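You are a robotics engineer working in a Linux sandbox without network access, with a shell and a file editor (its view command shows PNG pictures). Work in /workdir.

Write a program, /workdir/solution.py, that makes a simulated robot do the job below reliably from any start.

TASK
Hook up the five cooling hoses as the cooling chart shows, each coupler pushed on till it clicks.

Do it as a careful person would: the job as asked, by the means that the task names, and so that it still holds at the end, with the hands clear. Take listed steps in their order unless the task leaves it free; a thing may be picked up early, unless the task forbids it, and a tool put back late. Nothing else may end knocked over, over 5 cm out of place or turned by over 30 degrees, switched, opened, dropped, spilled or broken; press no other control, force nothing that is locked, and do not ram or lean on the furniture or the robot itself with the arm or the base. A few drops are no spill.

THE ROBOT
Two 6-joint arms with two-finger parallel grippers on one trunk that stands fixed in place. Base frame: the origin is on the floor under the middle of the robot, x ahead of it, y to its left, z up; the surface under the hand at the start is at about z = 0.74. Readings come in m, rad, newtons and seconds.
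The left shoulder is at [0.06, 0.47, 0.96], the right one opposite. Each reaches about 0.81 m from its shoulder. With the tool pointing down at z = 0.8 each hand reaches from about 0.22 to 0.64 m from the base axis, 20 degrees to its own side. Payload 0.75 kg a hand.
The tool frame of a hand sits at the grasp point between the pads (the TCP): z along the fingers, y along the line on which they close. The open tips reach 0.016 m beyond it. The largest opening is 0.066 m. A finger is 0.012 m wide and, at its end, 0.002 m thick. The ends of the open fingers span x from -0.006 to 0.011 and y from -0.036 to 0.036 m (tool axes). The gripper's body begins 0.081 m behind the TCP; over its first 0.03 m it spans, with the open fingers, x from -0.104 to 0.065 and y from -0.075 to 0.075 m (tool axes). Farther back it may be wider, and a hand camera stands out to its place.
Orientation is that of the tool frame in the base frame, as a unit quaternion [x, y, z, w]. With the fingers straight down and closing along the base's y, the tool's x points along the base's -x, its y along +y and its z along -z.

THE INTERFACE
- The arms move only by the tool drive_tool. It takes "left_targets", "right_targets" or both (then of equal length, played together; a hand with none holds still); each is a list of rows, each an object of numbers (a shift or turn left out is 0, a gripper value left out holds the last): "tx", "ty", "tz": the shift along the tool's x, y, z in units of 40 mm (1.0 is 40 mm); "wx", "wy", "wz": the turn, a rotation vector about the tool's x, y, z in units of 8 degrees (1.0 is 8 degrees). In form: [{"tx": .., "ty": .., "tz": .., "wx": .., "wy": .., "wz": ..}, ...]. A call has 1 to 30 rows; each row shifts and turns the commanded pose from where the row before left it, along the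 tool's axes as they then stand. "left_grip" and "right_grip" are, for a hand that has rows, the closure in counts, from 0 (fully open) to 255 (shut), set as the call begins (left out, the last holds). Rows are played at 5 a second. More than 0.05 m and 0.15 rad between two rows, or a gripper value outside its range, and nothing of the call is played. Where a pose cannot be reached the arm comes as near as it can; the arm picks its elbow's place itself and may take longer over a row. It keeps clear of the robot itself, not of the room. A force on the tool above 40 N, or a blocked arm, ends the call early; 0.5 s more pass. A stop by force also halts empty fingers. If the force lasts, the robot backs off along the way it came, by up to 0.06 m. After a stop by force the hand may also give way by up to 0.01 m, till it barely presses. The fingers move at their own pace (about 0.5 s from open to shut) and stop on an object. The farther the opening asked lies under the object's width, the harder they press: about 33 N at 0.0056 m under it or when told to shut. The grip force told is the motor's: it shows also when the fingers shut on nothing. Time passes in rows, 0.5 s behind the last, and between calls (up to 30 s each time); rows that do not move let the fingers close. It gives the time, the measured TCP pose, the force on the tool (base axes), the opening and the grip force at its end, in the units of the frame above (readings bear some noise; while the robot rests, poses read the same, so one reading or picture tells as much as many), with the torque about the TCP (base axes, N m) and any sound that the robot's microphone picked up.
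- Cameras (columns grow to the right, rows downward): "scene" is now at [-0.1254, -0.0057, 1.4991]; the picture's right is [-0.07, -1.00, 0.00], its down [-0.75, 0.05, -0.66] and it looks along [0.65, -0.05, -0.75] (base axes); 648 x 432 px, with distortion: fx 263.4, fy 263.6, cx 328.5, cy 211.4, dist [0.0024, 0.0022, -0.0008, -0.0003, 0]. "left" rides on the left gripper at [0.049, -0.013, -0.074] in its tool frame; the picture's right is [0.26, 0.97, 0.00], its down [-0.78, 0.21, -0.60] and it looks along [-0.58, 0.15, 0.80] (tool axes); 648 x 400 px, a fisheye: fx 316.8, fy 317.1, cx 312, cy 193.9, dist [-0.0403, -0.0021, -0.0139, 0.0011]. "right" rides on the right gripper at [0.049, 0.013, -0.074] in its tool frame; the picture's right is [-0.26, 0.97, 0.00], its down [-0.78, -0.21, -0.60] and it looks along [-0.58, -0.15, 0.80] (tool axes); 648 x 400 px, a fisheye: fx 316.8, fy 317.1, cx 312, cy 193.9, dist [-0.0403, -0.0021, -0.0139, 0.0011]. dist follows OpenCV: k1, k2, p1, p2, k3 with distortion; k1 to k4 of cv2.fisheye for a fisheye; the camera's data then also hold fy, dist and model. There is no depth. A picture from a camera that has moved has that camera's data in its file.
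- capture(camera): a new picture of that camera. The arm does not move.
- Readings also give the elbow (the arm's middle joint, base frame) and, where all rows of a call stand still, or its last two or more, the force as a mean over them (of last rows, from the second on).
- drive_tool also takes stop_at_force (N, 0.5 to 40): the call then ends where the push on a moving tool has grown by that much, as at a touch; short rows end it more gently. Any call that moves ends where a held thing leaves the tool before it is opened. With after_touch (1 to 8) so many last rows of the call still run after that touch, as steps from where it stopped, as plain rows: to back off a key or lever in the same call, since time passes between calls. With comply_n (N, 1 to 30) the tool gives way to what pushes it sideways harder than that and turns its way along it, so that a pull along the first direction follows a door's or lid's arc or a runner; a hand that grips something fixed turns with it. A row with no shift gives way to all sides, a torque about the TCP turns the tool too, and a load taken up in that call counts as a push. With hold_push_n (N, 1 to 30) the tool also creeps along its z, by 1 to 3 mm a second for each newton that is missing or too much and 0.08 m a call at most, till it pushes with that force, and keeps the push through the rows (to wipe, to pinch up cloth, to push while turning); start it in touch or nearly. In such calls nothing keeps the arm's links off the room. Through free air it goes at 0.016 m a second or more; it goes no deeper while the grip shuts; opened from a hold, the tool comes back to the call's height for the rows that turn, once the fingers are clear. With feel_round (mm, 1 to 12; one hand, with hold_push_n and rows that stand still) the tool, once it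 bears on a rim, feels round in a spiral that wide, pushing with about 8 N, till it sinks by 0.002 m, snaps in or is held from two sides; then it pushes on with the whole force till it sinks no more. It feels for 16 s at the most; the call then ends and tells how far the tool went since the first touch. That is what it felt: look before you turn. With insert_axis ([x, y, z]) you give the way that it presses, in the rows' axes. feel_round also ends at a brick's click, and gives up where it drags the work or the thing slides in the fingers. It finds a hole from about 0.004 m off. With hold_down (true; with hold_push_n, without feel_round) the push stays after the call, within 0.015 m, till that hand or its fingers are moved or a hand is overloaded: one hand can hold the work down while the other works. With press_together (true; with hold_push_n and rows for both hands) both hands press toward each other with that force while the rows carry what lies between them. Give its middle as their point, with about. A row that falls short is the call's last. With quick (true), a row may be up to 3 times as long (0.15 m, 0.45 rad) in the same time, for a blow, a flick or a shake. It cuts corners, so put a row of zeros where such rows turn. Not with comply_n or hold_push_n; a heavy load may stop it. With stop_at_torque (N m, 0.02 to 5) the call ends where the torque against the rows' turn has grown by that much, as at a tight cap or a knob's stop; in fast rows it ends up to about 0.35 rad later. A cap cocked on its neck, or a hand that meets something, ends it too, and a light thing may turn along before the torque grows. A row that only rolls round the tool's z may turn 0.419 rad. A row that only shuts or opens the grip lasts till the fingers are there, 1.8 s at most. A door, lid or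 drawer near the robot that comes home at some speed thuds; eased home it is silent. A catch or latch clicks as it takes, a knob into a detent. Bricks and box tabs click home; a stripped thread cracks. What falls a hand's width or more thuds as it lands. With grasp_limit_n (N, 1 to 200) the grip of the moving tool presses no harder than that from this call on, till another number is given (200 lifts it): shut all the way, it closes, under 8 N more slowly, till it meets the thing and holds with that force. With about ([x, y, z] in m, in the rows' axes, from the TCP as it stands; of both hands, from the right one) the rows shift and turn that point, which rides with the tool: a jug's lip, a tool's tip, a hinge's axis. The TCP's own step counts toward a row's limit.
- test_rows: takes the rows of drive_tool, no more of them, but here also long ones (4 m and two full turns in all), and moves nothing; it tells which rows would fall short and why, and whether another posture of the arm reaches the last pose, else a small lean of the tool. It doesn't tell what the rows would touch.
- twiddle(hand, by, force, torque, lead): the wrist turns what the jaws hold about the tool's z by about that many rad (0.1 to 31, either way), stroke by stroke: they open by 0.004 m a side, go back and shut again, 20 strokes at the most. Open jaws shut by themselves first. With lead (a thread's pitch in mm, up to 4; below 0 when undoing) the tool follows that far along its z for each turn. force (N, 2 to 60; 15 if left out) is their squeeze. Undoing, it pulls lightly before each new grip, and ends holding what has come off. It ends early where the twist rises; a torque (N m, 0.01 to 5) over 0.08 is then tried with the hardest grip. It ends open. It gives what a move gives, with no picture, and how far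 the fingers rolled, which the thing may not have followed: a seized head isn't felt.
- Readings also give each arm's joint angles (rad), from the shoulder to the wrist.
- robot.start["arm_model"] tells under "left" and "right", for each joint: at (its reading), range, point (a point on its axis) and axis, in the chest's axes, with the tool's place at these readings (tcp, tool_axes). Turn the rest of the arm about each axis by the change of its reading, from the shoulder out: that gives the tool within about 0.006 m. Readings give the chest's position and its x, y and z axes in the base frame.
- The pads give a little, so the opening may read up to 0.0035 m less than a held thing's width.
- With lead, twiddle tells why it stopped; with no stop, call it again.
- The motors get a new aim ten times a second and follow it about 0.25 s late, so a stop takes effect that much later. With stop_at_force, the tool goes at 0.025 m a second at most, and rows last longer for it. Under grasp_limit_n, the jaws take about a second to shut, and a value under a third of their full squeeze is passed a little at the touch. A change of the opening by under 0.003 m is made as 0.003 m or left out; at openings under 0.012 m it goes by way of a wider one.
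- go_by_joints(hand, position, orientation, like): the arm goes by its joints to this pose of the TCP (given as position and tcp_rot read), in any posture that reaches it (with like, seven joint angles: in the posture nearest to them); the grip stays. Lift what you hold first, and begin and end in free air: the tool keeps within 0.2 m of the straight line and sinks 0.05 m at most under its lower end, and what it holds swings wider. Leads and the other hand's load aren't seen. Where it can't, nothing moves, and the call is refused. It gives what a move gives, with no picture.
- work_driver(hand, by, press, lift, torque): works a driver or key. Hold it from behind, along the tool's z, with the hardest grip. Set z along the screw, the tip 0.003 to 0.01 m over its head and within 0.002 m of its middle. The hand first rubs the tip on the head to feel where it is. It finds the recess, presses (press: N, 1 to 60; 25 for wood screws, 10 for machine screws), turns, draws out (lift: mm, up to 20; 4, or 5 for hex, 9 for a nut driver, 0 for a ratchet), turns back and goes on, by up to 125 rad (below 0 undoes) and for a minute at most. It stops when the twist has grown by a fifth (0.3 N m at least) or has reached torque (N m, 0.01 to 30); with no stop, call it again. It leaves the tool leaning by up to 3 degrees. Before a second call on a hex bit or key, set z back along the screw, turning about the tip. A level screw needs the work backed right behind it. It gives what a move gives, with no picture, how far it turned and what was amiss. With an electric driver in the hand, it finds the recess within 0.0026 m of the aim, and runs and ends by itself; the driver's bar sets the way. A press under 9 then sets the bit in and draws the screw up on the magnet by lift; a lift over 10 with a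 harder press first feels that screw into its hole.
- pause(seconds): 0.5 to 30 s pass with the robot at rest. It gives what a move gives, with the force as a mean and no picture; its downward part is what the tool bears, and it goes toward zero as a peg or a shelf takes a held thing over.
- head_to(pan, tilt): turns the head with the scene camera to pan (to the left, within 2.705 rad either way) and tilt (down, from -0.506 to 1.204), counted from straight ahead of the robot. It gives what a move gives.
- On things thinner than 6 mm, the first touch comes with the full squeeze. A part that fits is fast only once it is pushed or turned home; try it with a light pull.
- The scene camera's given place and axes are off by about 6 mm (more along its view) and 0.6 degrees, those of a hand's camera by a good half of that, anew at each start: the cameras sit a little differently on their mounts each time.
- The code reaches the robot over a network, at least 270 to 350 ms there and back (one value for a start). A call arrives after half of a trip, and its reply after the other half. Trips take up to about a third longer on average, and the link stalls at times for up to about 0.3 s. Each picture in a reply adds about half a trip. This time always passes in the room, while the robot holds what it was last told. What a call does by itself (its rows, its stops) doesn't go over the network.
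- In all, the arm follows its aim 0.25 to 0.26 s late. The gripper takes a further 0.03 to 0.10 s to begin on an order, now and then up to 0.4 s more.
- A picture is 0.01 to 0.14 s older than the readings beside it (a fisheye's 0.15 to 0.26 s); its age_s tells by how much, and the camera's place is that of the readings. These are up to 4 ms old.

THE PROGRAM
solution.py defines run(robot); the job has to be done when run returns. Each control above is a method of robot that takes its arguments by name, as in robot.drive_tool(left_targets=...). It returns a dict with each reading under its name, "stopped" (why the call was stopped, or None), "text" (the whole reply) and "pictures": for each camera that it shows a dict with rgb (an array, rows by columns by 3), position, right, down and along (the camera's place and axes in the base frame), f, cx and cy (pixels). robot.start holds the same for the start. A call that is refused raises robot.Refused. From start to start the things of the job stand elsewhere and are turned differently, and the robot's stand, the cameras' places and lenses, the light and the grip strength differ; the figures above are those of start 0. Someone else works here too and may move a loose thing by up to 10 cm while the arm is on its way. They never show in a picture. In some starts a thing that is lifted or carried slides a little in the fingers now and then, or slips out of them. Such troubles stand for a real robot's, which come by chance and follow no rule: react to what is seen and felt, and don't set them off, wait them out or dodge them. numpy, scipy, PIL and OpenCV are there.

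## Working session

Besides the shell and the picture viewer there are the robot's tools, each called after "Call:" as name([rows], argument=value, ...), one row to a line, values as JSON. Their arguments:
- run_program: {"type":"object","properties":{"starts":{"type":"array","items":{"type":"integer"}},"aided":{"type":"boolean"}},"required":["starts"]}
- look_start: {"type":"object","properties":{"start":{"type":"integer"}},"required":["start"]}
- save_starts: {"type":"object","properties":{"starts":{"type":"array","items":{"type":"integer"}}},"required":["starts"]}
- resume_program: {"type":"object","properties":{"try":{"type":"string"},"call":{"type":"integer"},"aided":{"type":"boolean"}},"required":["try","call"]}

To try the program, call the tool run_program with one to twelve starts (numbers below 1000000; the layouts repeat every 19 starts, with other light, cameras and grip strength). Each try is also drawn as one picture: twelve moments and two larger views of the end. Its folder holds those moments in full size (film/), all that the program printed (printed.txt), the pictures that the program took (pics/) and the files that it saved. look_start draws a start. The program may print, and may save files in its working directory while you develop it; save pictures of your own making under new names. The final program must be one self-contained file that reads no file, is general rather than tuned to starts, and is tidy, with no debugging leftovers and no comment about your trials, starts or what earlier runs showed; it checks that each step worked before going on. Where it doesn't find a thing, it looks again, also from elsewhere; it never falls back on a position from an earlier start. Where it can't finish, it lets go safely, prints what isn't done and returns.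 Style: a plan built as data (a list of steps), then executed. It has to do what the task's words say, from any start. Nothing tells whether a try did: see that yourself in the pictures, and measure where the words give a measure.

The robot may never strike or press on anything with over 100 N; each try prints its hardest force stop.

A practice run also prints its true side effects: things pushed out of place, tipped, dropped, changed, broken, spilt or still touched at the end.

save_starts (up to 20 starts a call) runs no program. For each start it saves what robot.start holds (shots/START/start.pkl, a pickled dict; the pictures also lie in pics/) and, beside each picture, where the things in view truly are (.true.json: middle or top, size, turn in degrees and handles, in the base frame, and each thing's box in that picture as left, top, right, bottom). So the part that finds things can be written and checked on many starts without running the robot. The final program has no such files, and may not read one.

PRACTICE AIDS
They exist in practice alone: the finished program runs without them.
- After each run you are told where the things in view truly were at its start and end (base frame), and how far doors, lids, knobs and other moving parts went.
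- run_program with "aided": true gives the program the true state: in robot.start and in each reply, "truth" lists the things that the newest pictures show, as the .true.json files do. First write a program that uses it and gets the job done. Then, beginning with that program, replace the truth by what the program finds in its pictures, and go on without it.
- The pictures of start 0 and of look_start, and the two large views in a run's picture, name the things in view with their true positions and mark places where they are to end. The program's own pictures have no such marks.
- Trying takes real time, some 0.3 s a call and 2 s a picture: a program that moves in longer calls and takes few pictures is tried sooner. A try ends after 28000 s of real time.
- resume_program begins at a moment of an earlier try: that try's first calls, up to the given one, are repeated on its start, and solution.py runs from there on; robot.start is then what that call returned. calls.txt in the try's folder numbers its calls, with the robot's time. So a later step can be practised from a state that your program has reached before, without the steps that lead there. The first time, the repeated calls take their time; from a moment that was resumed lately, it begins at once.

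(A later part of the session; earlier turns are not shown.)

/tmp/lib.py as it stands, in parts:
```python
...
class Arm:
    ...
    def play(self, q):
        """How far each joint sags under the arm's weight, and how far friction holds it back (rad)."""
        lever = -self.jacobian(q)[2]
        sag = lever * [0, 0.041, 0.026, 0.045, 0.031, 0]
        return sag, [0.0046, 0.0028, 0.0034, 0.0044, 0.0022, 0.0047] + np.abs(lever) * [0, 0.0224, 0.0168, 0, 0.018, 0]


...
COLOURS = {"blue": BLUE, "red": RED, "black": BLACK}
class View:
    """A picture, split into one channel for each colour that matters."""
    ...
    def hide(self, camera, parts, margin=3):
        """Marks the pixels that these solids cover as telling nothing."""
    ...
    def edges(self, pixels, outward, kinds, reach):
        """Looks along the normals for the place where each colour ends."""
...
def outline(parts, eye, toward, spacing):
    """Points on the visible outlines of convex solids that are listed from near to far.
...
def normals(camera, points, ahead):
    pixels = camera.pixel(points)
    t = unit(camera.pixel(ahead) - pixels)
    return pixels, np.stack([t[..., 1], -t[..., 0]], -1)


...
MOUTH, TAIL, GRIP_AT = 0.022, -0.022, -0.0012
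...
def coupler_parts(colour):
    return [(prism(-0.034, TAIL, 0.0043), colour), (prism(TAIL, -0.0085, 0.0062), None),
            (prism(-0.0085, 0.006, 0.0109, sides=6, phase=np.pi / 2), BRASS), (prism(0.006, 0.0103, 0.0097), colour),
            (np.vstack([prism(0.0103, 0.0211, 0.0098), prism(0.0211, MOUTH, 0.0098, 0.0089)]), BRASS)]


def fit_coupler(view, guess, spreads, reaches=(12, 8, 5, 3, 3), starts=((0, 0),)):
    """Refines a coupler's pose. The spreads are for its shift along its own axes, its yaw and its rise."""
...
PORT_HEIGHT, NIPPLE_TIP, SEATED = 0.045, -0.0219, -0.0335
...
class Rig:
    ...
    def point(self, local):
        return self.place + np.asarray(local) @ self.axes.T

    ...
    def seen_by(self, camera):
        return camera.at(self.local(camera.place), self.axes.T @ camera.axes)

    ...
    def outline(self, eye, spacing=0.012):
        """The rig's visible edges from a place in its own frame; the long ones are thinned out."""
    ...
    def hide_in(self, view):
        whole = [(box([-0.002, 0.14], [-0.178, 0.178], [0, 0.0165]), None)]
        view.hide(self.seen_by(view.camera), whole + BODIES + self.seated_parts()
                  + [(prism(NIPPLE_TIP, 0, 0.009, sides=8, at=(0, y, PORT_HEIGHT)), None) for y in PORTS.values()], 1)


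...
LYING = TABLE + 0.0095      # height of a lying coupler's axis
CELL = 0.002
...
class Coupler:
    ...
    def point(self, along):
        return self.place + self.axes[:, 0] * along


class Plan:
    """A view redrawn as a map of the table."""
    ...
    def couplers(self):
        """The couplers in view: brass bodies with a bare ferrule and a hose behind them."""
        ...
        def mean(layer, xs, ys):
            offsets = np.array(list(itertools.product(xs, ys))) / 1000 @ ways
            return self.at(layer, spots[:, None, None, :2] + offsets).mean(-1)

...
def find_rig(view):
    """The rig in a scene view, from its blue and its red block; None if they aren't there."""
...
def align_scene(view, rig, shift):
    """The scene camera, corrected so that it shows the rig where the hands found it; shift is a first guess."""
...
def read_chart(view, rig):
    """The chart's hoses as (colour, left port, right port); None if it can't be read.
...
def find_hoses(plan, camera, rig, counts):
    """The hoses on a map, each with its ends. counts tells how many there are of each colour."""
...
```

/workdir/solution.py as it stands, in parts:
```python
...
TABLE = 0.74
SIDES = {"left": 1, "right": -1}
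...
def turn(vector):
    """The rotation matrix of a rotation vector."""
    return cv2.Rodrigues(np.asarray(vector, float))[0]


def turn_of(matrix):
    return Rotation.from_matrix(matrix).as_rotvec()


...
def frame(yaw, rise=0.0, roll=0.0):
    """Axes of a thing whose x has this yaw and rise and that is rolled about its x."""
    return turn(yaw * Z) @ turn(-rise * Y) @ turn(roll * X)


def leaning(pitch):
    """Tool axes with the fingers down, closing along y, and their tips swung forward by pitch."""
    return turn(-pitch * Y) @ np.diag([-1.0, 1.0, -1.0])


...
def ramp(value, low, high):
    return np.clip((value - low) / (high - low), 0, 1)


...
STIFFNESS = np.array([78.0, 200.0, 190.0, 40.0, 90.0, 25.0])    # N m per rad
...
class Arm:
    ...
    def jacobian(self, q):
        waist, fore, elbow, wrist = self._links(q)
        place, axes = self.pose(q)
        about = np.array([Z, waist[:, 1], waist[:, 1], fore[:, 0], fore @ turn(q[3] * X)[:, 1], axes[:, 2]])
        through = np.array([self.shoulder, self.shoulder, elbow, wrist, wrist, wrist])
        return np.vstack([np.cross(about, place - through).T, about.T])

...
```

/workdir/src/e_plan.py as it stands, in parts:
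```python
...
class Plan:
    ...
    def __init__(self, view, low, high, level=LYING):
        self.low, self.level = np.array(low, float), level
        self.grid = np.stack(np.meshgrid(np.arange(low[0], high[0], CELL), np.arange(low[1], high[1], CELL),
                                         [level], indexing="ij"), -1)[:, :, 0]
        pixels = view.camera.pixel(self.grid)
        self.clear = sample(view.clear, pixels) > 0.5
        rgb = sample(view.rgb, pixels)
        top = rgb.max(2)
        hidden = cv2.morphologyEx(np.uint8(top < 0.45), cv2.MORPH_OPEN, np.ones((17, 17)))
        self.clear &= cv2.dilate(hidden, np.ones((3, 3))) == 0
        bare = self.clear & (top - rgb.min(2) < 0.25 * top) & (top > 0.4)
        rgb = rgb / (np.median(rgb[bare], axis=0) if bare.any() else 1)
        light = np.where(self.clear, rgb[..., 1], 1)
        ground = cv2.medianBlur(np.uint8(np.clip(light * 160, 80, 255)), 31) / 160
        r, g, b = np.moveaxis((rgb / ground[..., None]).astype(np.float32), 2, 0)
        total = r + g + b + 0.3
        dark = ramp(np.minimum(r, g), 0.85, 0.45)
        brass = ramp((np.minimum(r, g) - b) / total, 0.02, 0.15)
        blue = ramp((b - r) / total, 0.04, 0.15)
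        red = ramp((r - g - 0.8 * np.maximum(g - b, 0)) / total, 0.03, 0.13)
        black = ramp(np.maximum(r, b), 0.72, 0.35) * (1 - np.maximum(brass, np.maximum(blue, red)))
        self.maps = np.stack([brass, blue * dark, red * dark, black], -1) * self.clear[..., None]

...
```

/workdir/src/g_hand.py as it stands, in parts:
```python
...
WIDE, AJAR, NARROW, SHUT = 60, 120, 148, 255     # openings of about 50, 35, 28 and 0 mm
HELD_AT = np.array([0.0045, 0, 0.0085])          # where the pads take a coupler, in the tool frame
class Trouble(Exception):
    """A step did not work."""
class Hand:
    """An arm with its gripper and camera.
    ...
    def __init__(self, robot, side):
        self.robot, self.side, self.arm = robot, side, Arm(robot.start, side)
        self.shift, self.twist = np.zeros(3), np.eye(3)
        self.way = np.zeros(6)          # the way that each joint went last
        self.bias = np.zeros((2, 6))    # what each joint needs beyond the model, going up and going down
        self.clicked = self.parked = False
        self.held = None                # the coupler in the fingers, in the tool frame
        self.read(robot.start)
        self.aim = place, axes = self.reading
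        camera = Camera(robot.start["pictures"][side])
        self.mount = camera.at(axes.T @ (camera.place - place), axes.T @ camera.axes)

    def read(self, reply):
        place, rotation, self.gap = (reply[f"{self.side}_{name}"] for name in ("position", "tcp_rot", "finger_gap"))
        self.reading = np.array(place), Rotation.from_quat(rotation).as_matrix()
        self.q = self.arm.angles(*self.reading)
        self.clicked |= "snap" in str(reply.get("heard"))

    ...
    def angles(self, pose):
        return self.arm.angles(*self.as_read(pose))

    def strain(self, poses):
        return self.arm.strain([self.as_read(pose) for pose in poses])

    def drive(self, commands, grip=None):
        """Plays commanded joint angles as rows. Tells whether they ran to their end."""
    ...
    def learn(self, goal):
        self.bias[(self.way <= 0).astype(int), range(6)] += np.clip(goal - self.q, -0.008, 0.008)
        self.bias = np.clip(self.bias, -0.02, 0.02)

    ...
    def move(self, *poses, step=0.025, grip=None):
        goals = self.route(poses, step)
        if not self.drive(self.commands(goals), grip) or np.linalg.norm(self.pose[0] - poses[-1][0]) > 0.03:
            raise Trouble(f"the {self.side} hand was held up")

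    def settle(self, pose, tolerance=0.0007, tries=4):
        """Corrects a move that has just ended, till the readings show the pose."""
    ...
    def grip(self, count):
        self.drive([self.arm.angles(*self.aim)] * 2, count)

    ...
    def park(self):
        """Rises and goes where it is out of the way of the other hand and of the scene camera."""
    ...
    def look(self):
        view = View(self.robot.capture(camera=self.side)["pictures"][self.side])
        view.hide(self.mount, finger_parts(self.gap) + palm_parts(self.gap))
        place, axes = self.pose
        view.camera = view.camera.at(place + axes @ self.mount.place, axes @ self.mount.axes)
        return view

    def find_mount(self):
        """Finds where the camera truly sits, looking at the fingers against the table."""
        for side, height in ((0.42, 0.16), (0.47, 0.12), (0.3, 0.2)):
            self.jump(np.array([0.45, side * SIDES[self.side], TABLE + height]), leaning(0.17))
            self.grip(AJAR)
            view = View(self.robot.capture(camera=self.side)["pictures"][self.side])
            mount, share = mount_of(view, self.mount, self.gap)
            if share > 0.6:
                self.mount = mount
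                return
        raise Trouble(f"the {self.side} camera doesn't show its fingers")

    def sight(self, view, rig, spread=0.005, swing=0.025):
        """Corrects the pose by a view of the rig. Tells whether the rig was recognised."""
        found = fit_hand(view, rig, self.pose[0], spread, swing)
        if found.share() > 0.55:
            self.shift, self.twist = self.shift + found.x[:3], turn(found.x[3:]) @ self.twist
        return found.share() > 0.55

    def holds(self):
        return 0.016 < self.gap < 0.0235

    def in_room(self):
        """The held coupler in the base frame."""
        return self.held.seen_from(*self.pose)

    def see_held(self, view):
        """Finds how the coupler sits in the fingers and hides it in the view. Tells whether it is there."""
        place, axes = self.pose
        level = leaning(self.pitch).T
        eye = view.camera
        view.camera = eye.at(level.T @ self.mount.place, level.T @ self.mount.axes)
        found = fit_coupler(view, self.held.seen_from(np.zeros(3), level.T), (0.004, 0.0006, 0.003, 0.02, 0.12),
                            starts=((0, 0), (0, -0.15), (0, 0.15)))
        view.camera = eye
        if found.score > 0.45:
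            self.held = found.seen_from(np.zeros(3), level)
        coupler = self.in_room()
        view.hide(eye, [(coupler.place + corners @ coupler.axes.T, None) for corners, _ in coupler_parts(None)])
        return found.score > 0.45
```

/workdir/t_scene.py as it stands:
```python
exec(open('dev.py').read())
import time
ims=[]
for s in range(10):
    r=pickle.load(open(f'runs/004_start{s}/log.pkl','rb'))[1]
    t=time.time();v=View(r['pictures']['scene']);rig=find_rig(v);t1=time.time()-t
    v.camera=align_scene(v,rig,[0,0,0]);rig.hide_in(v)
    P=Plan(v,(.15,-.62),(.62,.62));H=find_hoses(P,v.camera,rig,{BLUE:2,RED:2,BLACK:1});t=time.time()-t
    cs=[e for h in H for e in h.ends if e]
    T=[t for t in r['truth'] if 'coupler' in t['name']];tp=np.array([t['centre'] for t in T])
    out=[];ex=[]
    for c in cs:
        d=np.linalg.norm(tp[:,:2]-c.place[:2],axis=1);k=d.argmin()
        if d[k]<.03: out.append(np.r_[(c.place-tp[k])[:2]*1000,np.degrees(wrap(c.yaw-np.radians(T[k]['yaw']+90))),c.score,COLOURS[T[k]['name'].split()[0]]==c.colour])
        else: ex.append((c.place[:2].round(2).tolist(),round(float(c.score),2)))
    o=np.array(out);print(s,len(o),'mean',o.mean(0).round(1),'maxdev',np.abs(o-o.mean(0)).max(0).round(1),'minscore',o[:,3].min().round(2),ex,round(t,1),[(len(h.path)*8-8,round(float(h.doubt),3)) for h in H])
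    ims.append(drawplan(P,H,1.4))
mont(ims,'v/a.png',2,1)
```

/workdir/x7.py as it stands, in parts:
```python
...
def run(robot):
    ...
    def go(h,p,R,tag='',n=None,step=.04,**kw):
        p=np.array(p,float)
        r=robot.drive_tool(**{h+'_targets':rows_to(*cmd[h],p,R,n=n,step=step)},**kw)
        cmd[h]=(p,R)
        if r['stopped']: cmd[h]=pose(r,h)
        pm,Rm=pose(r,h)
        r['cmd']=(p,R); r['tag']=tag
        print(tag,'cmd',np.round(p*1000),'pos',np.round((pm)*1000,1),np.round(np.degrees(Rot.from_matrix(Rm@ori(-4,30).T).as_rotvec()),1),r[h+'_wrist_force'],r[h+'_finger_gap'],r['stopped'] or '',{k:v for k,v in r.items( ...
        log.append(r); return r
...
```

```bash
cd /workdir; python3 - <<'E'
s=open('src/g_hand.py').read()
i=s.index("    def in_room(self):")
s=s[:i]+'''    def take(self, coupler, pitch):
        """Notes that the fingers have closed on a coupler with the tool pitched so."""
        self.pitch = pitch
        self.held = Coupler(coupler.colour, leaning(pitch) @ HELD_AT - X * GRIP_AT, 0.0)

    def load(self):
        """The place and axes of the held coupler."""
        place, axes = self.pose
        level = axes @ leaning(self.pitch).T
        return place + level @ self.held.place, level @ self.held.axes

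    def carrying(self, place, axes):
        """The tool pose that gives the held coupler this place and these axes."""
        level = axes @ frame(self.held.yaw, self.held.rise).T
        return place - level @ self.held.place, level @ leaning(self.pitch)

    def see_held(self, view):
        """Finds how the coupler sits in the fingers and hides it in the view. Tells whether it was found."""
        eye, tool = view.camera, leaning(self.pitch)
        view.camera = eye.at(tool @ self.mount.place, tool @ self.mount.axes)
        found = fit_coupler(view, self.held, (0.004, 0.0006, 0.003, 0.02, 0.12), starts=((0, 0), (0, -0.15), (0, 0.15)))
        view.camera = eye
        if found.score > 0.45:
            self.held = found
        place, axes = self.load()
        view.hide(eye, [(place + corners @ axes.T, None) for corners, _ in coupler_parts(None)])
        return found.score > 0.45

    def press(self, pose, force):
        """Holds the tool at a pose against a force at the held coupler."""
        q = self.angles(pose)
        force, lever = self.twist.T @ force, self.twist.T @ (self.load()[0] - self.pose[0])
        sag, friction = self.arm.play(q)
        torques = self.arm.jacobian(q).T @ np.r_[force, np.cross(lever, force)]
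        command = q - sag + self.way * friction + np.where(self.way > 0, *self.bias) + torques / STIFFNESS
        return self.drive(np.linspace(self.arm.angles(*self.aim), command, 4)[1:])
'''
s=s.replace("        self.held = None                # the coupler in the fingers, in the tool frame\n",
"        self.held, self.pitch = None, 0.0   # the coupler in the fingers, in the tool's frame without its pitch\n")
open('src/g_hand.py','w').write(s)
E
cat > src/h_job.py <<'E'


# ----------------------------------------------------------------------- job

PITCHES = np.radians([30, 20, 40, 10, 0])
ROLLS = np.radians([0, 10, 20, 30])
TOUCH = NIPPLE_TIP - MOUTH      # where a coupler's middle is when its mouth reaches the nipple


def grasp_poses(coupler, pitch):
    """The tool poses for a far look, a near look and the grasp."""
    level = frame(coupler.yaw)
    axes = level @ leaning(pitch)
    place = coupler.point(GRIP_AT) - axes @ HELD_AT
    return [(place + level @ offset, axes) for offset in ([-0.04, 0, 0.06], [-0.016, 0, 0.028], [0, 0, 0])]


def port_places(rig, port):
    """A coupler's places for a far look, for a near look and on the nipple."""
    return rig.port(port, TOUCH - 0.05) + 0.035 * Z, rig.port(port, TOUCH - 0.02) - 0.009 * Z, rig.port(port, SEATED)


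class Job:
    def __init__(self, robot):
        self.robot = robot
        self.hands = [Hand(robot, side) for side in SIDES]
        self.rig = self.chart = self.eye = None
        self.hoses = []

    def scene(self):
        for hand in self.hands:
            hand.park()
        return View(self.robot.capture(camera="scene")["pictures"]["scene"])

    def read_task(self):
        for pan, tilt in ((0, 0.9), (0.15, 0.8), (-0.15, 0.8), (0, 0.7)):
            self.robot.head_to(pan=pan, tilt=tilt)
            view = self.scene()
            self.rig = find_rig(view)
            self.chart = self.rig and read_chart(view, self.rig)
            if self.chart:
                self.eye = align_scene(view, self.rig, np.zeros(3))
                return
        raise Trouble("the mould and its chart weren't found")

    def calibrate(self, hand):
        hand.find_mount()
        hand.grip(WIDE)
        side = SIDES[hand.side]
        for across, back, up in ((0.14, 0.09, 0.05), (0.18, 0.12, 0.07), (0.1, 0.1, 0.04)):
            pose = self.rig.point([-back, across * side, PORT_HEIGHT + up]), self.rig.axes @ leaning(0.5)
            hand.move((pose[0] + 0.04 * Z, pose[1]), pose)
            if hand.sight(hand.look(), self.rig, 0.013, 0.05):
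                return hand.park()
        raise Trouble(f"the {hand.side} camera doesn't show the mould")

    def survey(self):
        view = self.scene()
        view.camera = self.eye
        self.rig.hide_in(view)
        counts = {colour: sum(entry[0] == colour for entry in self.chart) for colour in COLOURS.values()}
        self.plan = Plan(view, (0.12, -0.7), (0.7, 0.7))
        self.hoses = find_hoses(self.plan, view.camera, self.rig, counts)

    # ------------------------------------------------------------- planning

    def grasp_cost(self, hand, coupler, pitch):
        return hand.strain(grasp_poses(coupler, pitch))

    def port_cost(self, hand, port, pitch=None):
        """The strain of plugging in at a port, and the best roll for it."""
        def tool(place, axes):
            if pitch is None:
                return hand.carrying(place, axes)
            axes = axes @ leaning(pitch)
            return place - axes @ HELD_AT, axes

        return min((hand.strain([tool(place, self.rig.axes @ frame(0, 0, roll)) for place in port_places(self.rig, port)])
                    + 3 * roll ** 2, roll) for roll in -SIDES[hand.side] * ROLLS)

    def direct(self, coupler, port):
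        """The best (cost, hand, pitch) to take a coupler to a port in one go."""
        return min(((self.grasp_cost(hand, coupler, pitch) + self.port_cost(hand, port, pitch)[0]
                     + (pitch - PITCHES[0]) ** 2, hand, pitch) for hand in self.hands for pitch in PITCHES),
                   key=lambda option: option[0])

    def relay(self, coupler, port):
        """The best (cost, hand, pitch, spot) to lay a coupler where it can be taken to a port from."""
        options = []
        others = [c.place for hose in self.hoses for c in hose.ends if isinstance(c, Coupler) and c is not coupler]
        for back, across in itertools.product((0.11, 0.15, 0.19), np.arange(-0.4, 0.41, 0.04)):
            spot = Coupler(coupler.colour, self.rig.point([-back, across, LYING - TABLE]), 0.0)
            then = self.direct(spot, port)[0]
            if then < np.inf:
                crowd = sum(3 * ramp(np.linalg.norm(p - spot.place), 0.07, 0.03) for p in others)
                options += [(then + crowd + self.grasp_cost(hand, coupler, pitch) + self.grasp_cost(hand, spot, pitch)
                             + 3 * np.linalg.norm(spot.place - coupler.place), hand, pitch, spot)
                            for hand in self.hands for pitch in PITCHES]
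        return min(options, key=lambda option: option[0])

    # ------------------------------------------------------------- handling

    def pick(self, hand, coupler, pitch):
        far = grasp_poses(coupler, pitch)[0]
        hand.move((far[0] + 0.07 * Z, far[1]), far, step=0.04, grip=AJAR)
        view = hand.look()
        self.rig.hide_in(view)
        seen = [c for c in Plan(view, coupler.place - 0.09, coupler.place + 0.09).couplers()
                if c.colour == coupler.colour and np.linalg.norm(c.place - coupler.place) < 0.03]
        fits = [fit_coupler(view, c, (0.01, 0.006, 0.005, 0.15, 0.05), (16, 12, 8, 5, 3, 3), ((0, 0), (-0.007, 0)))
                for c in seen + [coupler]]
        coupler = max(fits, key=lambda c: c.score)
        if coupler.score < 0.5:
            raise Trouble("the coupler isn't where it lay")
        hand.move(grasp_poses(coupler, pitch)[1], step=0.015, grip=NARROW)
        coupler = fit_coupler(hand.look(), coupler, (0.003, 0.003, 0.003, 0.05, 0.05), (16, 12, 8, 5, 3, 3))
        if coupler.score < 0.5:
            raise Trouble("the coupler has moved")
        far, near, (place, axes) = grasp_poses(coupler, pitch)
        close = place + 0.25 * (near[0] - place), axes
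        hand.move(close, step=0.01)
        hand.settle(close, 0.0015, 2)
        hand.learn(hand.angles(close))
        hand.move((place, axes), step=0.005)
        hand.settle((place, axes), 0.001, 2)
        hand.grip(SHUT)
        if not hand.holds():
            raise Trouble("the fingers didn't close on the coupler")
        hand.take(coupler, pitch)
        hand.move(near, (far[0] + 0.015 * Z, axes), step=0.012)
        self.check_hold(hand)

    def check_hold(self, hand):
        if not hand.holds():
            raise Trouble("the coupler slipped out")

    def let_go(self, hand):
        hand.grip(NARROW)
        hand.held = None
        place, axes = hand.pose
        hand.move((place - 0.03 * axes[:, 2], axes), (place - 0.05 * axes[:, 2] + 0.04 * Z, axes), step=0.015)

    def lay(self, hand, spot):
        above = hand.carrying(spot.place + 0.06 * Z, spot.axes)
        hand.move(above, step=0.015)
        self.check_hold(hand)
        hand.move(hand.carrying(spot.place + 0.004 * Z, spot.axes), step=0.012)
        self.let_go(hand)

    def plug(self, hand, port):
        rig = self.rig
        far, near, _ = port_places(rig, port)
        axes = rig.axes @ frame(0, 0, self.port_cost(hand, port)[1])
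        hand.move(hand.carrying(far, axes), step=0.015)
        self.check_hold(hand)
        view = hand.look()
        hand.see_held(view)
        hand.sight(view, rig)
        for side, up in ((0, 0), (0, 0), (0, 2), (0, -2), (2, 0), (-2, 0)):
            axes = rig.axes @ frame(0, 0, self.port_cost(hand, port)[1])
            hand.move(hand.carrying(near, axes), step=0.012)
            self.check_hold(hand)
            view = hand.look()
            if hand.see_held(view) and hand.sight(view, rig, 0.003, 0.015):
                if self.push_on(hand, rig.port(port) + rig.axes @ [0, side, up] / 1000, axes):
                    rig.taken[port] = hand.held.colour
                    return self.let_go(hand)
        raise Trouble(f"the coupler doesn't go onto port {port}")

    def push_on(self, hand, root, axes):
        """Pushes the held coupler along a nipple's axis till it clicks; else it backs off."""
        way = axes[:, 0]

        def at(depth):
            return hand.carrying(root + way * depth, axes)

        def depth():
            return (hand.load()[0] - root) @ way

        hand.move(at(TOUCH - 0.013), step=0.005)
        hand.settle(at(TOUCH - 0.013), 0.0015, 2)
        hand.move(at(TOUCH - 0.007), step=0.003)
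        hand.learn(hand.angles(at(TOUCH - 0.007)))
        hand.move(at(TOUCH - 0.003), step=0.003)
        hand.settle(at(TOUCH - 0.003), 0.0006, 3)
        hand.move(at(TOUCH + 0.001), step=0.003)
        hand.clicked = False
        for force in (0, 0, 2, 4, 6, 9, 12, 14, 16, 18, 20, 22):
            free = hand.press(at(min(depth() + 0.002, SEATED + 0.003)), force * way)
            if hand.clicked or not free or (force >= 6 and depth() < TOUCH + 0.003):
                break
        for share in (0.5, 0):
            hand.press(at(depth()), share * force * way * free)
        if not hand.clicked:
            hand.move(at(TOUCH - 0.012), step=0.005)
        return hand.clicked

    def rescue(self, hand):
        place, axes = hand.pose
        if hand.held and hand.holds():
            spot = hand.load()[0] - 0.04 * X
            self.lay(hand, Coupler(hand.held.colour, np.r_[spot[:2], LYING], 0.0))
        else:
            self.let_go(hand)


def run(robot):
    job = Job(robot)
    job.read_task()
    for hand in job.hands:
        job.calibrate(hand)
    rig = job.rig
    for _ in range(24):
        job.survey()
        todo = [e for e in job.chart if not (e[1] in rig.taken and e[2] in rig.taken)]
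        if not todo:
            break
        options = []
        for colour, a, b in todo:
            for hose in job.hoses:
                if hose.colour != colour:
                    continue
                loose = [c for c in hose.ends if isinstance(c, Coupler)]
                on = [c for c in hose.ends if isinstance(c, str)]
                if on and loose and on[0] in (a, b):
                    options.append((-1, loose[0], b if on[0] == a else a))
                elif len(loose) == 2 and a not in rig.taken and b not in rig.taken:
                    left, right = sorted(loose, key=lambda c: -c.place[1])
                    shift = rig.port(a)[1] - left.place[1] + rig.port(b)[1] - right.place[1]
                    options.append((abs(shift), left, a) if shift > 0 else (abs(shift), right, b))
        if not options:
            print("no options")
            break
        _, coupler, port = min(options, key=lambda o: o[0])
        cost, hand, pitch = job.direct(coupler, port)
        try:
            if cost < 3:
                job.pick(hand, coupler, pitch)
                job.plug(hand, port)
            else:
                cost, hand, pitch, spot = job.relay(coupler, port)
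                if cost == np.inf:
                    print("out of reach")
                    break
                job.pick(hand, coupler, pitch)
                job.lay(hand, spot)
        except Trouble as trouble:
            print(port, trouble)
            try:
                job.rescue(hand)
            except Trouble as trouble:
                print(trouble)
    job.scene()
    print("taken", sorted(rig.taken))
E
cat > src/z_debug.py <<'E'


# ---- development only
import pickle, os, traceback, time
np.set_printoptions(suppress=True, linewidth=200, precision=4)
_D = dict(n=0, t=0.0, log=[], pics=0, truth=None, calls=0)
def _say(*a):
    with open("dbg.txt", "a") as f: print(f"[{_D['calls']} {_D['t']:.0f}s p{_D['pics']}]", *a, file=f)
def _mm(v): return (np.asarray(v) * 1000).round(1).tolist()
def _dg(v): return np.degrees(v).round(1).tolist()
def _c(c): return c if not isinstance(c, Coupler) else f"{'?brk'[c.colour]}{_mm(c.place)} yaw{_dg(c.yaw)} rise{_dg(c.rise)} roll{_dg(c.roll)} s{c.score:.2f}"
class _Robot:
    def __init__(s, r): s.r = r; s.start = r.start; s.Refused = r.Refused
    def __getattr__(s, name):
        def call(**kw):
            r = getattr(s.r, name)(**kw); _D["calls"] += 1
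            _D["t"] = r.get("time_s", _D["t"]); _D["last"] = r
            if name == "capture": _D["pics"] += 1
            if r.get("truth"): _D["truth"] = r["truth"]
            if r.get("stopped"): _say("STOPPED", r["stopped"])
            if r.get("heard"): _say("HEARD", r["heard"])
            return r
        return call
def _wrap(owner, name, after=None, before=None):
    f = owner[name] if isinstance(owner, dict) else getattr(owner, name)
    def g(*a, **k):
        if before: before(*a, **k)
        try: r = f(*a, **k)
        except Trouble as e:
            _say("TROUBLE in", name, e); raise
        if after: after(r, *a, **k)
        return r
    owner.__setitem__(name, g) if isinstance(owner, dict) else setattr(owner, name, g)
def _overlay(view, camera, ol, name):
    im = cv2.resize(np.asarray(view.camera.picture["rgb"])[..., ::-1].copy(), None, fx=2, fy=2, interpolation=cv2.INTER_CUBIC)
    px, n = normals(camera, ol[0], ol[1]); off, st, cl = view.edges(px, n, ol[2], 2.5)
    for p, o, s, c in zip(px, off, st, cl):
        if np.abs(p).max() < 2000: cv2.circle(im, tuple(np.round(((p + .5) * 2 - .5) * 8).astype(int).tolist()), 10, (255, 255, 0) if not c else (0, 255, 0) if s > .5 and abs(o) < 1.2 else (255, 0, 255), -1, cv2.LINE_AA, 3)
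    cv2.imwrite(f"d{_D['pics']:03d}_{name}.jpg", im)
def _keep(name, view, **k):
    pic = dict(view.camera.picture); pic["rgb"] = cv2.imencode(".png", np.asarray(pic["rgb"]))[1]
    with open("keep.pkl", "ab") as f: pickle.dump(dict(name=name, n=_D["pics"], pic=pic, eye=(view.camera.place, view.camera.axes), clear=np.packbits(view.clear > 0), truth=_D["last"].get("truth"), **k), f)
def _fc(r, view, guess, *a, **k):
    eye = view.camera; cam = eye.at(r.axes.T @ (eye.place - r.place), r.axes.T @ eye.axes)
    _overlay(view, cam, outline(sorted(coupler_parts(r.colour), key=lambda p: abs(p[0][:, 0].mean() - cam.place[0])), cam.place, -cam.place, .012), "c")
    _keep("coupler", view, guess=vars(guess), found=vars(r)); _say("  fit", _c(r))
def _fh(r, view, rig, place, *a):
    eye = view.camera; T = turn(r.x[3:]); cam = rig.seen_by(eye.at(place + r.x[:3] + T @ (eye.place - place), T @ eye.axes))
    _overlay(view, cam, rig.outline(cam.place), "r"); _keep("rig", view, rig=(rig.place, rig.yaw, dict(rig.taken)), place=place, x=r.x)
    _say("  rig", _mm(r.x[:3]), _dg(r.x[3:]), round(r.share(), 2))
def _drawplan(P, hoses, sc=1.2):
    m = np.clip(P.maps[..., [1, 0, 2]] + P.maps[..., [0]] * [0, 0, 1] + P.maps[..., [3]] * .6 + ~P.clear[..., None] * .15, 0, 1)
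    im = cv2.resize((m[::-1, ::-1] * 255).astype(np.uint8), None, fx=sc, fy=sc); H, W = P.clear.shape
    f = lambda p: np.round((np.array([W, H]) - .5 - ((np.asarray(p)[..., :2] - P.low) / CELL)[..., ::-1]) * sc - .5).astype(np.int32)
    for h in hoses:
        if h.path is not None: cv2.polylines(im, [f(h.path)], False, (0, 255, 0), 1)
        for e in h.ends:
            if isinstance(e, Coupler): cv2.arrowedLine(im, tuple(f(e.point(TAIL)).tolist()), tuple(f(e.point(.03)).tolist()), (255, 0, 255), 1)
    return im
def _survey(r, job, *a):
    cv2.imwrite(f"d{_D['pics']:03d}_plan.jpg", _drawplan(job.plan, job.hoses))
    _say("survey", [("?brk"[h.colour], [e if not isinstance(e, Coupler) else (*(e.place[:2] * 1000).round().astype(int).tolist(), int(np.degrees(e.yaw))) for e in h.ends], round(float(h.doubt), 2)) for h in job.hoses])
def _hide(rig, view):
    if not view.camera.fisheye: _keep("scene", view, rig=(rig.place, rig.yaw, dict(rig.taken)))
def _miss(h, pose): return _mm(h.pose[0] - pose[0]), _dg(turn_of(h.pose[1] @ pose[1].T))
_G = globals()
_wrap(_G, "fit_coupler", _fc); _wrap(_G, "fit_hand", _fh)
_wrap(_G, "mount_of", lambda r, v, n, g: _say("mount", _mm(r[0].place - n.place), round(r[1], 2)))
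_wrap(Rig, "hide_in", before=_hide)
_wrap(Job, "survey", _survey)
_wrap(Job, "read_task", lambda r, j: _say("rig", j.rig.place, _dg(j.rig.yaw), j.chart))
_wrap(Job, "pick", lambda r, j, h, *a: _say("picked gap", h.gap), lambda j, h, c, p: _say("PICK", h.side, _c(c), "pitch", _dg(p)))
_wrap(Job, "lay", before=lambda j, h, c, *a: _say("LAY", _c(c)))
_wrap(Job, "plug", before=lambda j, h, p: _say("PLUG", p, np.round(j.port_cost(h, p), 2)))
_wrap(Job, "push_on", lambda r, *a: _say("pushed", r), lambda j, h, root, *a: _D.update(root=root, rig=j.rig))
_wrap(Hand, "move", lambda r, h, *p, **k: _say("    move", *_miss(h, p[-1]), h.gap))
_wrap(Hand, "settle", lambda r, h, p, *a: _say("    settle", *_miss(h, p), _mm(h.bias)))
_wrap(Hand, "grip", lambda r, h, c: _say("    grip", c, h.gap))
_wrap(Hand, "press", lambda r, h, p, f: _say("    press", round(np.linalg.norm(f)), _mm((h.load()[0] - _D["root"]) @ _D["rig"].axes), _miss(h, p)[1], _D["last"][h.side + "_wrist_force"], h.gap))
_run = run
def run(robot):
    t = time.process_time()
    try: _run(_Robot(robot))
    except Exception:
        _say(traceback.format_exc()); print(traceback.format_exc()[-600:])
    _say("end, cpu", round(time.process_time() - t))
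E
cat > build.sh <<'E'
#!/bin/bash
cd /workdir
if [ "$1" = final ]; then cat src/[a-y]_*.py > solution.py; else cat src/[a-z]_*.py > solution.py; fi
python3 -c "import solution" && wc -l solution.py
E
chmod +x build.sh; ./build.sh
```

```text
1287 solution.py
```

Call:
run_program(starts=[1,4,5])

```text
start 1: the program ran to its end; ended at 42 s after 23 calls; force stops 0; side effects: none; picture: runs/014_start1/film.png
truly, at the start (base frame, m): blue hose middle [0.298, 0.319, 0.746]; blue hose coupler middle [0.393, 0.402, 0.75], turned -74.0 degrees; blue hose coupler middle [0.422, 0.298, 0.75], turned -74.0 degrees; blue hose middle [0.32, 0.047, 0.749]; blue hose coupler middle [0.435, 0.029, 0.75], turned -121.0 degrees; blue hose coupler middle [0.418, -0.015, 0.75], turned -99.0 degrees; black hose middle [0.343, -0.357, 0.746]; black hose coupler middle [0.461, -0.309, 0.75], turned -93.0 degrees; black hose coupler middle [0.454, -0.417, 0.75], turned -93.0 degrees; red hose middle [0.291, 0.137, 0.748]; red hose coupler middle [0.396, 0.215, 0.75], turned -73.0 degrees; red hose coupler middle [0.404, 0.121, 0.752], turned -68.0 degrees; red hose middle [0.295, -0.203, 0.746]; red hose coupler middle [0.392, -0.122, 0.75], turned -75.0 degrees; red hose coupler middle [0.419, -0.226, 0.75], turned -75.0 degrees
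truly, at the end (base frame, m): blue hose middle [0.298, 0.319, 0.746]; blue hose coupler middle [0.393, 0.402, 0.75], turned -74.0 degrees; blue hose coupler middle [0.422, 0.298, 0.75], turned -74.0 degrees; blue hose middle [0.32, 0.047, 0.749]; blue hose coupler middle [0.435, 0.029, 0.75], turned -121.0 degrees; blue hose coupler middle [0.418, -0.015, 0.75], turned -99.0 degrees; black hose middle [0.343, -0.357, 0.746]; black hose coupler middle [0.461, -0.309, 0.75], turned -93.0 degrees; black hose coupler middle [0.454, -0.417, 0.75], turned -93.0 degrees; red hose middle [0.291, 0.137, 0.748]; red hose coupler middle [0.396, 0.215, 0.75], turned -73.0 degrees; red hose coupler middle [0.404, 0.121, 0.752], turned -68.0 degrees; red hose middle [0.295, -0.203, 0.746]; red hose coupler middle [0.392, -0.122, 0.75], turned -75.0 degrees; red hose coupler middle [0.419, -0.226, 0.75], turned -75.0 degrees; cooling chart middle [0.783, -0.047, 0.873], turned -86.0 degrees
~~~~~~~~~~~~~~~~~~^^
  File "solution.py", line 577, in couplers
    body = (0.6 * mean(brass, (-7, -2, 3), (-6, 0, 6)) + 0.4 * mean(brass, (15, 19), (-5, 0, 5))
                  ~~~~^^^^^^^^^^^^^^^^^^^^^^^^^^^^^^^^
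  File "solution.py", line 575, in mean
    return self.at(layer, spots[:, None, None, :2] + offsets).mean(-1)
           ~~~~~~~^^^^^^^^^^^^^^^^^^^^^^^^^^^^^^^^^^^^^^^^^^^
  File "solution.py", line 561, in at
    cells = (points[..., :2] - self.low) / CELL
             ~~~~~~~~~~~~~~~~^~~~~~~~~~
ValueError: operands could not be broadcast together with shapes (241,48,9,2) (3,)

start 4: the program ran to its end; ended at 42 s after 23 calls; force stops 0; side effects: none; picture: runs/014_start4/film.png
truly, at the start (base frame, m): blue hose middle [0.307, 0.284, 0.746]; blue hose coupler middle [0.385, 0.384, 0.75], turned -63.0 degrees; blue hose coupler middle [0.434, 0.287, 0.75], turned -63.0 degrees; blue hose middle [0.293, -0.093, 0.749]; blue hose coupler middle [0.403, -0.033, 0.75], turned -86.0 degrees; blue hose coupler middle [0.411, -0.14, 0.75], turned -87.0 degrees; black hose middle [0.333, -0.358, 0.746]; black hose coupler middle [0.437, -0.287, 0.75], turned -81.0 degrees; black hose coupler middle [0.454, -0.393, 0.75], turned -81.0 degrees; red hose middle [0.304, 0.089, 0.746]; red hose coupler middle [0.389, 0.183, 0.75], turned -67.0 degrees; red hose coupler middle [0.431, 0.083, 0.75], turned -67.0 degrees; red hose middle [0.307, -0.165, 0.746]; red hose coupler middle [0.409, -0.09, 0.75], turned -79.0 degrees; red hose coupler middle [0.429, -0.196, 0.75], turned -79.0 degrees
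truly, at the end (base frame, m): blue hose middle [0.307, 0.284, 0.746]; blue hose coupler middle [0.385, 0.384, 0.75], turned -63.0 degrees; blue hose coupler middle [0.434, 0.287, 0.75], turned -63.0 degrees; blue hose middle [0.293, -0.093, 0.749]; blue hose coupler middle [0.403, -0.033, 0.75], turned -86.0 degrees; blue hose coupler middle [0.411, -0.14, 0.75], turned -87.0 degrees; black hose middle [0.333, -0.358, 0.746]; black hose coupler middle [0.437, -0.287, 0.75], turned -81.0 degrees; black hose coupler middle [0.454, -0.393, 0.75], turned -81.0 degrees; red hose middle [0.304, 0.089, 0.746]; red hose coupler middle [0.389, 0.183, 0.75], turned -67.0 degrees; red hose coupler middle [0.431, 0.083, 0.75], turned -67.0 degrees; red hose middle [0.307, -0.165, 0.746]; red hose coupler middle [0.409, -0.09, 0.75], turned -79.0 degrees; red hose coupler middle [0.429, -0.196, 0.75], turned -79.0 degrees; cooling chart middle [0.772, -0.073, 0.873], turned -91.0 degrees
~~~~~~~~~~~~~~~~~~^^
  File "solution.py", line 577, in couplers
    body = (0.6 * mean(brass, (-7, -2, 3), (-6, 0, 6)) + 0.4 * mean(brass, (15, 19), (-5, 0, 5))
                  ~~~~^^^^^^^^^^^^^^^^^^^^^^^^^^^^^^^^
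  File "solution.py", line 575, in mean
    return self.at(layer, spots[:, None, None, :2] + offsets).mean(-1)
           ~~~~~~~^^^^^^^^^^^^^^^^^^^^^^^^^^^^^^^^^^^^^^^^^^^
  File "solution.py", line 561, in at
    cells = (points[..., :2] - self.low) / CELL
             ~~~~~~~~~~~~~~~~^~~~~~~~~~
ValueError: operands could not be broadcast together with shapes (666,48,9,2) (3,)

start 5: the program ran to its end; ended at 43 s after 23 calls; force stops 0; side effects: none; picture: runs/014_start5/film.png
truly, at the start (base frame, m): blue hose middle [0.411, 0.326, 0.746]; blue hose coupler middle [0.537, 0.307, 0.75], turned -124.0 degrees; blue hose coupler middle [0.477, 0.217, 0.75], turned -124.0 degrees; blue hose middle [0.37, -0.109, 0.746]; blue hose coupler middle [0.497, -0.093, 0.75], turned -109.0 degrees; blue hose coupler middle [0.461, -0.195, 0.75], turned -107.0 degrees; black hose middle [0.283, -0.32, 0.746]; black hose coupler middle [0.408, -0.303, 0.75], turned -107.0 degrees; black hose coupler middle [0.376, -0.406, 0.75], turned -107.0 degrees; red hose middle [0.313, 0.094, 0.746]; red hose coupler middle [0.423, 0.157, 0.75], turned -86.0 degrees; red hose coupler middle [0.431, 0.049, 0.75], turned -86.0 degrees; red hose middle [0.322, -0.174, 0.749]; red hose coupler middle [0.445, -0.143, 0.75], turned -101.0 degrees; red hose coupler middle [0.423, -0.249, 0.75], turned -102.0 degrees
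truly, at the end (base frame, m): blue hose middle [0.411, 0.326, 0.746]; blue hose coupler middle [0.537, 0.307, 0.75], turned -124.0 degrees; blue hose coupler middle [0.477, 0.217, 0.75], turned -124.0 degrees; blue hose middle [0.37, -0.109, 0.746]; blue hose coupler middle [0.497, -0.093, 0.75], turned -109.0 degrees; blue hose coupler middle [0.461, -0.195, 0.75], turned -107.0 degrees; black hose middle [0.283, -0.32, 0.746]; black hose coupler middle [0.408, -0.303, 0.75], turned -107.0 degrees; black hose coupler middle [0.376, -0.406, 0.75], turned -107.0 degrees; red hose middle [0.313, 0.094, 0.746]; red hose coupler middle [0.423, 0.157, 0.75], turned -86.0 degrees; red hose coupler middle [0.431, 0.049, 0.75], turned -86.0 degrees; red hose middle [0.322, -0.174, 0.749]; red hose coupler middle [0.445, -0.143, 0.75], turned -101.0 degrees; red hose coupler middle [0.423, -0.249, 0.75], turned -102.0 degrees
~~~~~~~~~~~~~~~~~~^^
  File "solution.py", line 577, in couplers
    body = (0.6 * mean(brass, (-7, -2, 3), (-6, 0, 6)) + 0.4 * mean(brass, (15, 19), (-5, 0, 5))
                  ~~~~^^^^^^^^^^^^^^^^^^^^^^^^^^^^^^^^
  File "solution.py", line 575, in mean
    return self.at(layer, spots[:, None, None, :2] + offsets).mean(-1)
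           ~~~~~~~^^^^^^^^^^^^^^^^^^^^^^^^^^^^^^^^^^^^^^^^^^^
  File "solution.py", line 561, in at
    cells = (points[..., :2] - self.low) / CELL
             ~~~~~~~~~~~~~~~~^~~~~~~~~~
ValueError: operands could not be broadcast together with shapes (525,48,9,2) (3,)
```

```bash
cd /workdir; sed -i 's/self.low, self.level = np.array(low, float), level/self.low, self.level = np.array(low[:2], float), level/' src/e_plan.py; ./build.sh; cat runs/014_start1/dbg.txt | head -20
```

```text
1287 solution.py
[4 6s p1] rig [ 0.4985 -0.0103  0.74  ] 0.2 [(1, 'A', '3'), (1, 'B', '1'), (3, '2', '5'), (2, '4', 'D'), (2, '6', 'C')]
[6 11s p1]     grip 120 0.035
[7 11s p2] mount [2.3, 1.0, -3.7] 0.89
[8 13s p2]     grip 60 0.05
[9 16s p2]     move [-0.3, 1.9, -1.0] [0.1, 0.0, -0.1] 0.05
[10 16s p3]   rig [-4.9, -5.9, -0.5] [0.1, -0.2, 2.0] 0.82
[14 25s p3]     grip 120 0.035
[15 25s p4] mount [0.4, -0.5, 6.5] 0.91
[16 27s p4]     grip 60 0.05
[17 30s p4]     move [-0.6, -1.9, 0.4] [-0.2, -0.1, 0.1] 0.05
[18 30s p5]   rig [-8.9, -11.1, -1.5] [1.9, 1.1, -0.3] 0.76
[21 36s p6] survey [('b', [(432, 16, -29), (416, -26, -7)], 0.0), ('b', [(390, 392, 14), (420, 290, 14)], 0.0), ('r', [(418, -236, 14), (390, -132, 14)], 0.0), ('r', [(394, 206, 14), (402, 112, 22)], 0.0), ('k', [(454, -430, -7), (460, -320, 0)], 0.0)]
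[21 36s p6] PICK right r[418.0, -236.0, 749.5] yaw15.0 rise0.0 roll0.0 s0.87 pitch 10.0
[22 41s p6]     move [-0.6, -1.1, 0.1] [-0.2, -0.1, 0.1] 0.035
[23 41s p7] Traceback (most recent call last):
  File "solution.py", line 1284, in run
    try: _run(_Robot(robot))
         ~~~~^^^^^^^^^^^^^^^
  File "solution.py", line 1185, in run
    job.pick(hand, coupler, pitch)
```

Call:
run_program(starts=[1,4,5], aided=true)

```text
start 1: the program ran to its end; ended at 515 s after 289 calls; force stops 0; side effects: none; picture: runs/015_start1/film.png
truly, at the start (base frame, m): blue hose middle [0.298, 0.319, 0.746]; blue hose coupler middle [0.393, 0.402, 0.75], turned -74.0 degrees; blue hose coupler middle [0.422, 0.298, 0.75], turned -74.0 degrees; blue hose middle [0.32, 0.047, 0.749]; blue hose coupler middle [0.435, 0.029, 0.75], turned -121.0 degrees; blue hose coupler middle [0.418, -0.015, 0.75], turned -99.0 degrees; black hose middle [0.343, -0.357, 0.746]; black hose coupler middle [0.461, -0.309, 0.75], turned -93.0 degrees; black hose coupler middle [0.454, -0.417, 0.75], turned -93.0 degrees; red hose middle [0.291, 0.137, 0.748]; red hose coupler middle [0.396, 0.215, 0.75], turned -73.0 degrees; red hose coupler middle [0.404, 0.121, 0.752], turned -68.0 degrees; red hose middle [0.295, -0.203, 0.746]; red hose coupler middle [0.392, -0.122, 0.75], turned -75.0 degrees; red hose coupler middle [0.419, -0.226, 0.75], turned -75.0 degrees
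truly, at the end (base frame, m): blue hose middle [0.3, 0.325, 0.746]; blue hose coupler middle [0.393, 0.402, 0.75], turned -74.0 degrees; blue hose coupler middle [0.427, 0.315, 0.75], turned -75.0 degrees; blue hose middle [0.335, 0.195, 0.801]; blue hose coupler middle [0.476, 0.275, 0.786], turned -90.0 degrees; blue hose coupler middle [0.373, 0.051, 0.756], turned -128.0 degrees; black hose middle [0.343, -0.357, 0.746]; black hose coupler middle [0.461, -0.309, 0.75], turned -93.0 degrees; black hose coupler middle [0.454, -0.417, 0.75], turned -93.0 degrees; red hose middle [0.301, 0.233, 0.782]; red hose coupler middle [0.383, 0.287, 0.75], turned -68.0 degrees; red hose coupler middle [0.407, 0.278, 0.761], turned 14.0 degrees; red hose middle [0.363, -0.176, 0.771]; red hose coupler middle [0.475, -0.125, 0.786], turned -90.0 degrees; red hose coupler middle [0.475, -0.225, 0.785], turned -89.0 degrees
3 the coupler isn't where it lay
3 the coupler isn't where it lay
3 the coupler isn't where it lay
3 the coupler isn't where it lay
3 the coupler isn't where it lay
3 the coupler isn't where it lay
3 the coupler isn't where it lay
3 the coupler isn't where it lay
3 the coupler isn't where it lay
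3 the coupler isn't where it lay
3 the coupler isn't where it lay
3 the coupler isn't where it lay
3 the coupler isn't where it lay
3 the coupler isn't where it lay
3 the coupler isn't where it lay
3 the coupler isn't where it lay
3 the coupler isn't where it lay
3 the coupler isn't where it lay
3 the coupler isn't where it lay
3 the coupler isn't where it lay
3 the coupler isn't where it lay
taken ['6', 'A', 'C']

start 4: the program ran to its end; ended at 1047 s after 683 calls; force stops 2, the hardest at 40 N; side effects: none; picture: runs/015_start4/film.png
truly, at the start (base frame, m): blue hose middle [0.307, 0.284, 0.746]; blue hose coupler middle [0.385, 0.384, 0.75], turned -63.0 degrees; blue hose coupler middle [0.434, 0.287, 0.75], turned -63.0 degrees; blue hose middle [0.293, -0.093, 0.749]; blue hose coupler middle [0.403, -0.033, 0.75], turned -86.0 degrees; blue hose coupler middle [0.411, -0.14, 0.75], turned -87.0 degrees; black hose middle [0.333, -0.358, 0.746]; black hose coupler middle [0.437, -0.287, 0.75], turned -81.0 degrees; black hose coupler middle [0.454, -0.393, 0.75], turned -81.0 degrees; red hose middle [0.304, 0.089, 0.746]; red hose coupler middle [0.389, 0.183, 0.75], turned -67.0 degrees; red hose coupler middle [0.431, 0.083, 0.75], turned -67.0 degrees; red hose middle [0.307, -0.165, 0.746]; red hose coupler middle [0.409, -0.09, 0.75], turned -79.0 degrees; red hose coupler middle [0.429, -0.196, 0.75], turned -79.0 degrees
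truly, at the end (base frame, m): blue hose middle [0.364, 0.176, 0.764]; blue hose coupler middle [0.475, 0.226, 0.785], turned -91.0 degrees; blue hose coupler middle [0.476, 0.125, 0.785], turned -90.0 degrees; blue hose middle [0.363, 0.119, 0.77]; blue hose coupler middle [0.475, 0.274, 0.785], turned -86.0 degrees; blue hose coupler middle [0.353, -0.091, 0.757], turned 179.0 degrees; black hose middle [0.273, -0.067, 0.746]; black hose coupler middle [0.398, 0.024, 0.75], turned -82.0 degrees; black hose coupler middle [0.347, -0.213, 0.75], turned -135.0 degrees; red hose middle [0.375, -0.147, 0.771]; red hose coupler middle [0.476, -0.025, 0.785], turned -89.0 degrees; red hose coupler middle [0.474, -0.274, 0.784], turned -92.0 degrees; red hose middle [0.371, -0.145, 0.763]; red hose coupler middle [0.476, -0.124, 0.785], turned -92.0 degrees; red hose coupler middle [0.476, -0.225, 0.785], turned -91.0 degrees
D the fingers didn't close on the coupler
D the coupler doesn't go onto port D
6 the coupler doesn't go onto port 6
2 the coupler doesn't go onto port 2
3 the coupler doesn't go onto port 3
3 the coupler has moved
3 the coupler has moved
3 the coupler doesn't go onto port 3
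3 the coupler has moved
3 the coupler doesn't go onto port 3
3 the coupler has moved
3 the coupler isn't where it lay
3 the coupler has moved
3 the coupler has moved
3 the coupler has moved
3 the coupler isn't where it lay
taken ['1', '4', '6', 'A', 'B', 'C', 'D']

start 5: the program ran to its end; ended at 856 s after 550 calls; force stops 5, the hardest at 48 N; side effects: cw end1a is still touched; cw hose red4 is still touched; picture: runs/015_start5/film.png
truly, at the start (base frame, m): blue hose middle [0.411, 0.326, 0.746]; blue hose coupler middle [0.537, 0.307, 0.75], turned -124.0 degrees; blue hose coupler middle [0.477, 0.217, 0.75], turned -124.0 degrees; blue hose middle [0.37, -0.109, 0.746]; blue hose coupler middle [0.497, -0.093, 0.75], turned -109.0 degrees; blue hose coupler middle [0.461, -0.195, 0.75], turned -107.0 degrees; black hose middle [0.283, -0.32, 0.746]; black hose coupler middle [0.408, -0.303, 0.75], turned -107.0 degrees; black hose coupler middle [0.376, -0.406, 0.75], turned -107.0 degrees; red hose middle [0.313, 0.094, 0.746]; red hose coupler middle [0.423, 0.157, 0.75], turned -86.0 degrees; red hose coupler middle [0.431, 0.049, 0.75], turned -86.0 degrees; red hose middle [0.322, -0.174, 0.749]; red hose coupler middle [0.445, -0.143, 0.75], turned -101.0 degrees; red hose coupler middle [0.423, -0.249, 0.75], turned -102.0 degrees
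truly, at the end (base frame, m): blue hose middle [0.413, 0.125, 0.769]; blue hose coupler middle [0.526, 0.175, 0.786], turned -90.0 degrees; blue hose coupler middle [0.526, 0.075, 0.785], turned -90.0 degrees; blue hose middle [0.368, -0.118, 0.756]; blue hose coupler middle [0.493, -0.102, 0.779], turned -106.0 degrees; blue hose coupler middle [0.462, -0.196, 0.75], turned -104.0 degrees; black hose middle [0.413, -0.055, 0.779]; black hose coupler middle [0.526, 0.024, 0.785], turned -88.0 degrees; black hose coupler middle [0.525, -0.125, 0.786], turned -89.0 degrees; red hose middle [0.277, 0.12, 0.746]; red hose coupler middle [0.421, 0.154, 0.75], turned -96.0 degrees; red hose coupler middle [0.334, -0.005, 0.75], turned -128.0 degrees; red hose middle [0.421, -0.209, 0.769]; red hose coupler middle [0.517, -0.083, 0.789], turned -69.0 degrees; cooling chart middle [0.832, -0.038, 0.873], turned -84.0 degrees
D the fingers didn't close on the coupler
4 the coupler doesn't go onto port 4
A the coupler isn't where it lay
A the coupler isn't where it lay
A the coupler has moved
A the coupler isn't where it lay
A the right hand was held up
the right hand was held up
~~~~~~~~~~~~^^^^^^^^^^^^^^^^^^^^^^^^^^^^^^^^^^^^^^^^^^^^^^^^^^^^^^^^^^^^^
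                                      orientation=Rotation.from_matrix(axes).as_quat().tolist()))
                                      ^^^^^^^^^^^^^^^^^^^^^^^^^^^^^^^^^^^^^^^^^^^^^^^^^^^^^^^^^^
  File "solution.py", line 1217, in call
    r = getattr(s.r, name)(**kw); _D["calls"] += 1
           ~~~~~~~~~~~~^^
Refused: it found no way there; nothing moved
```

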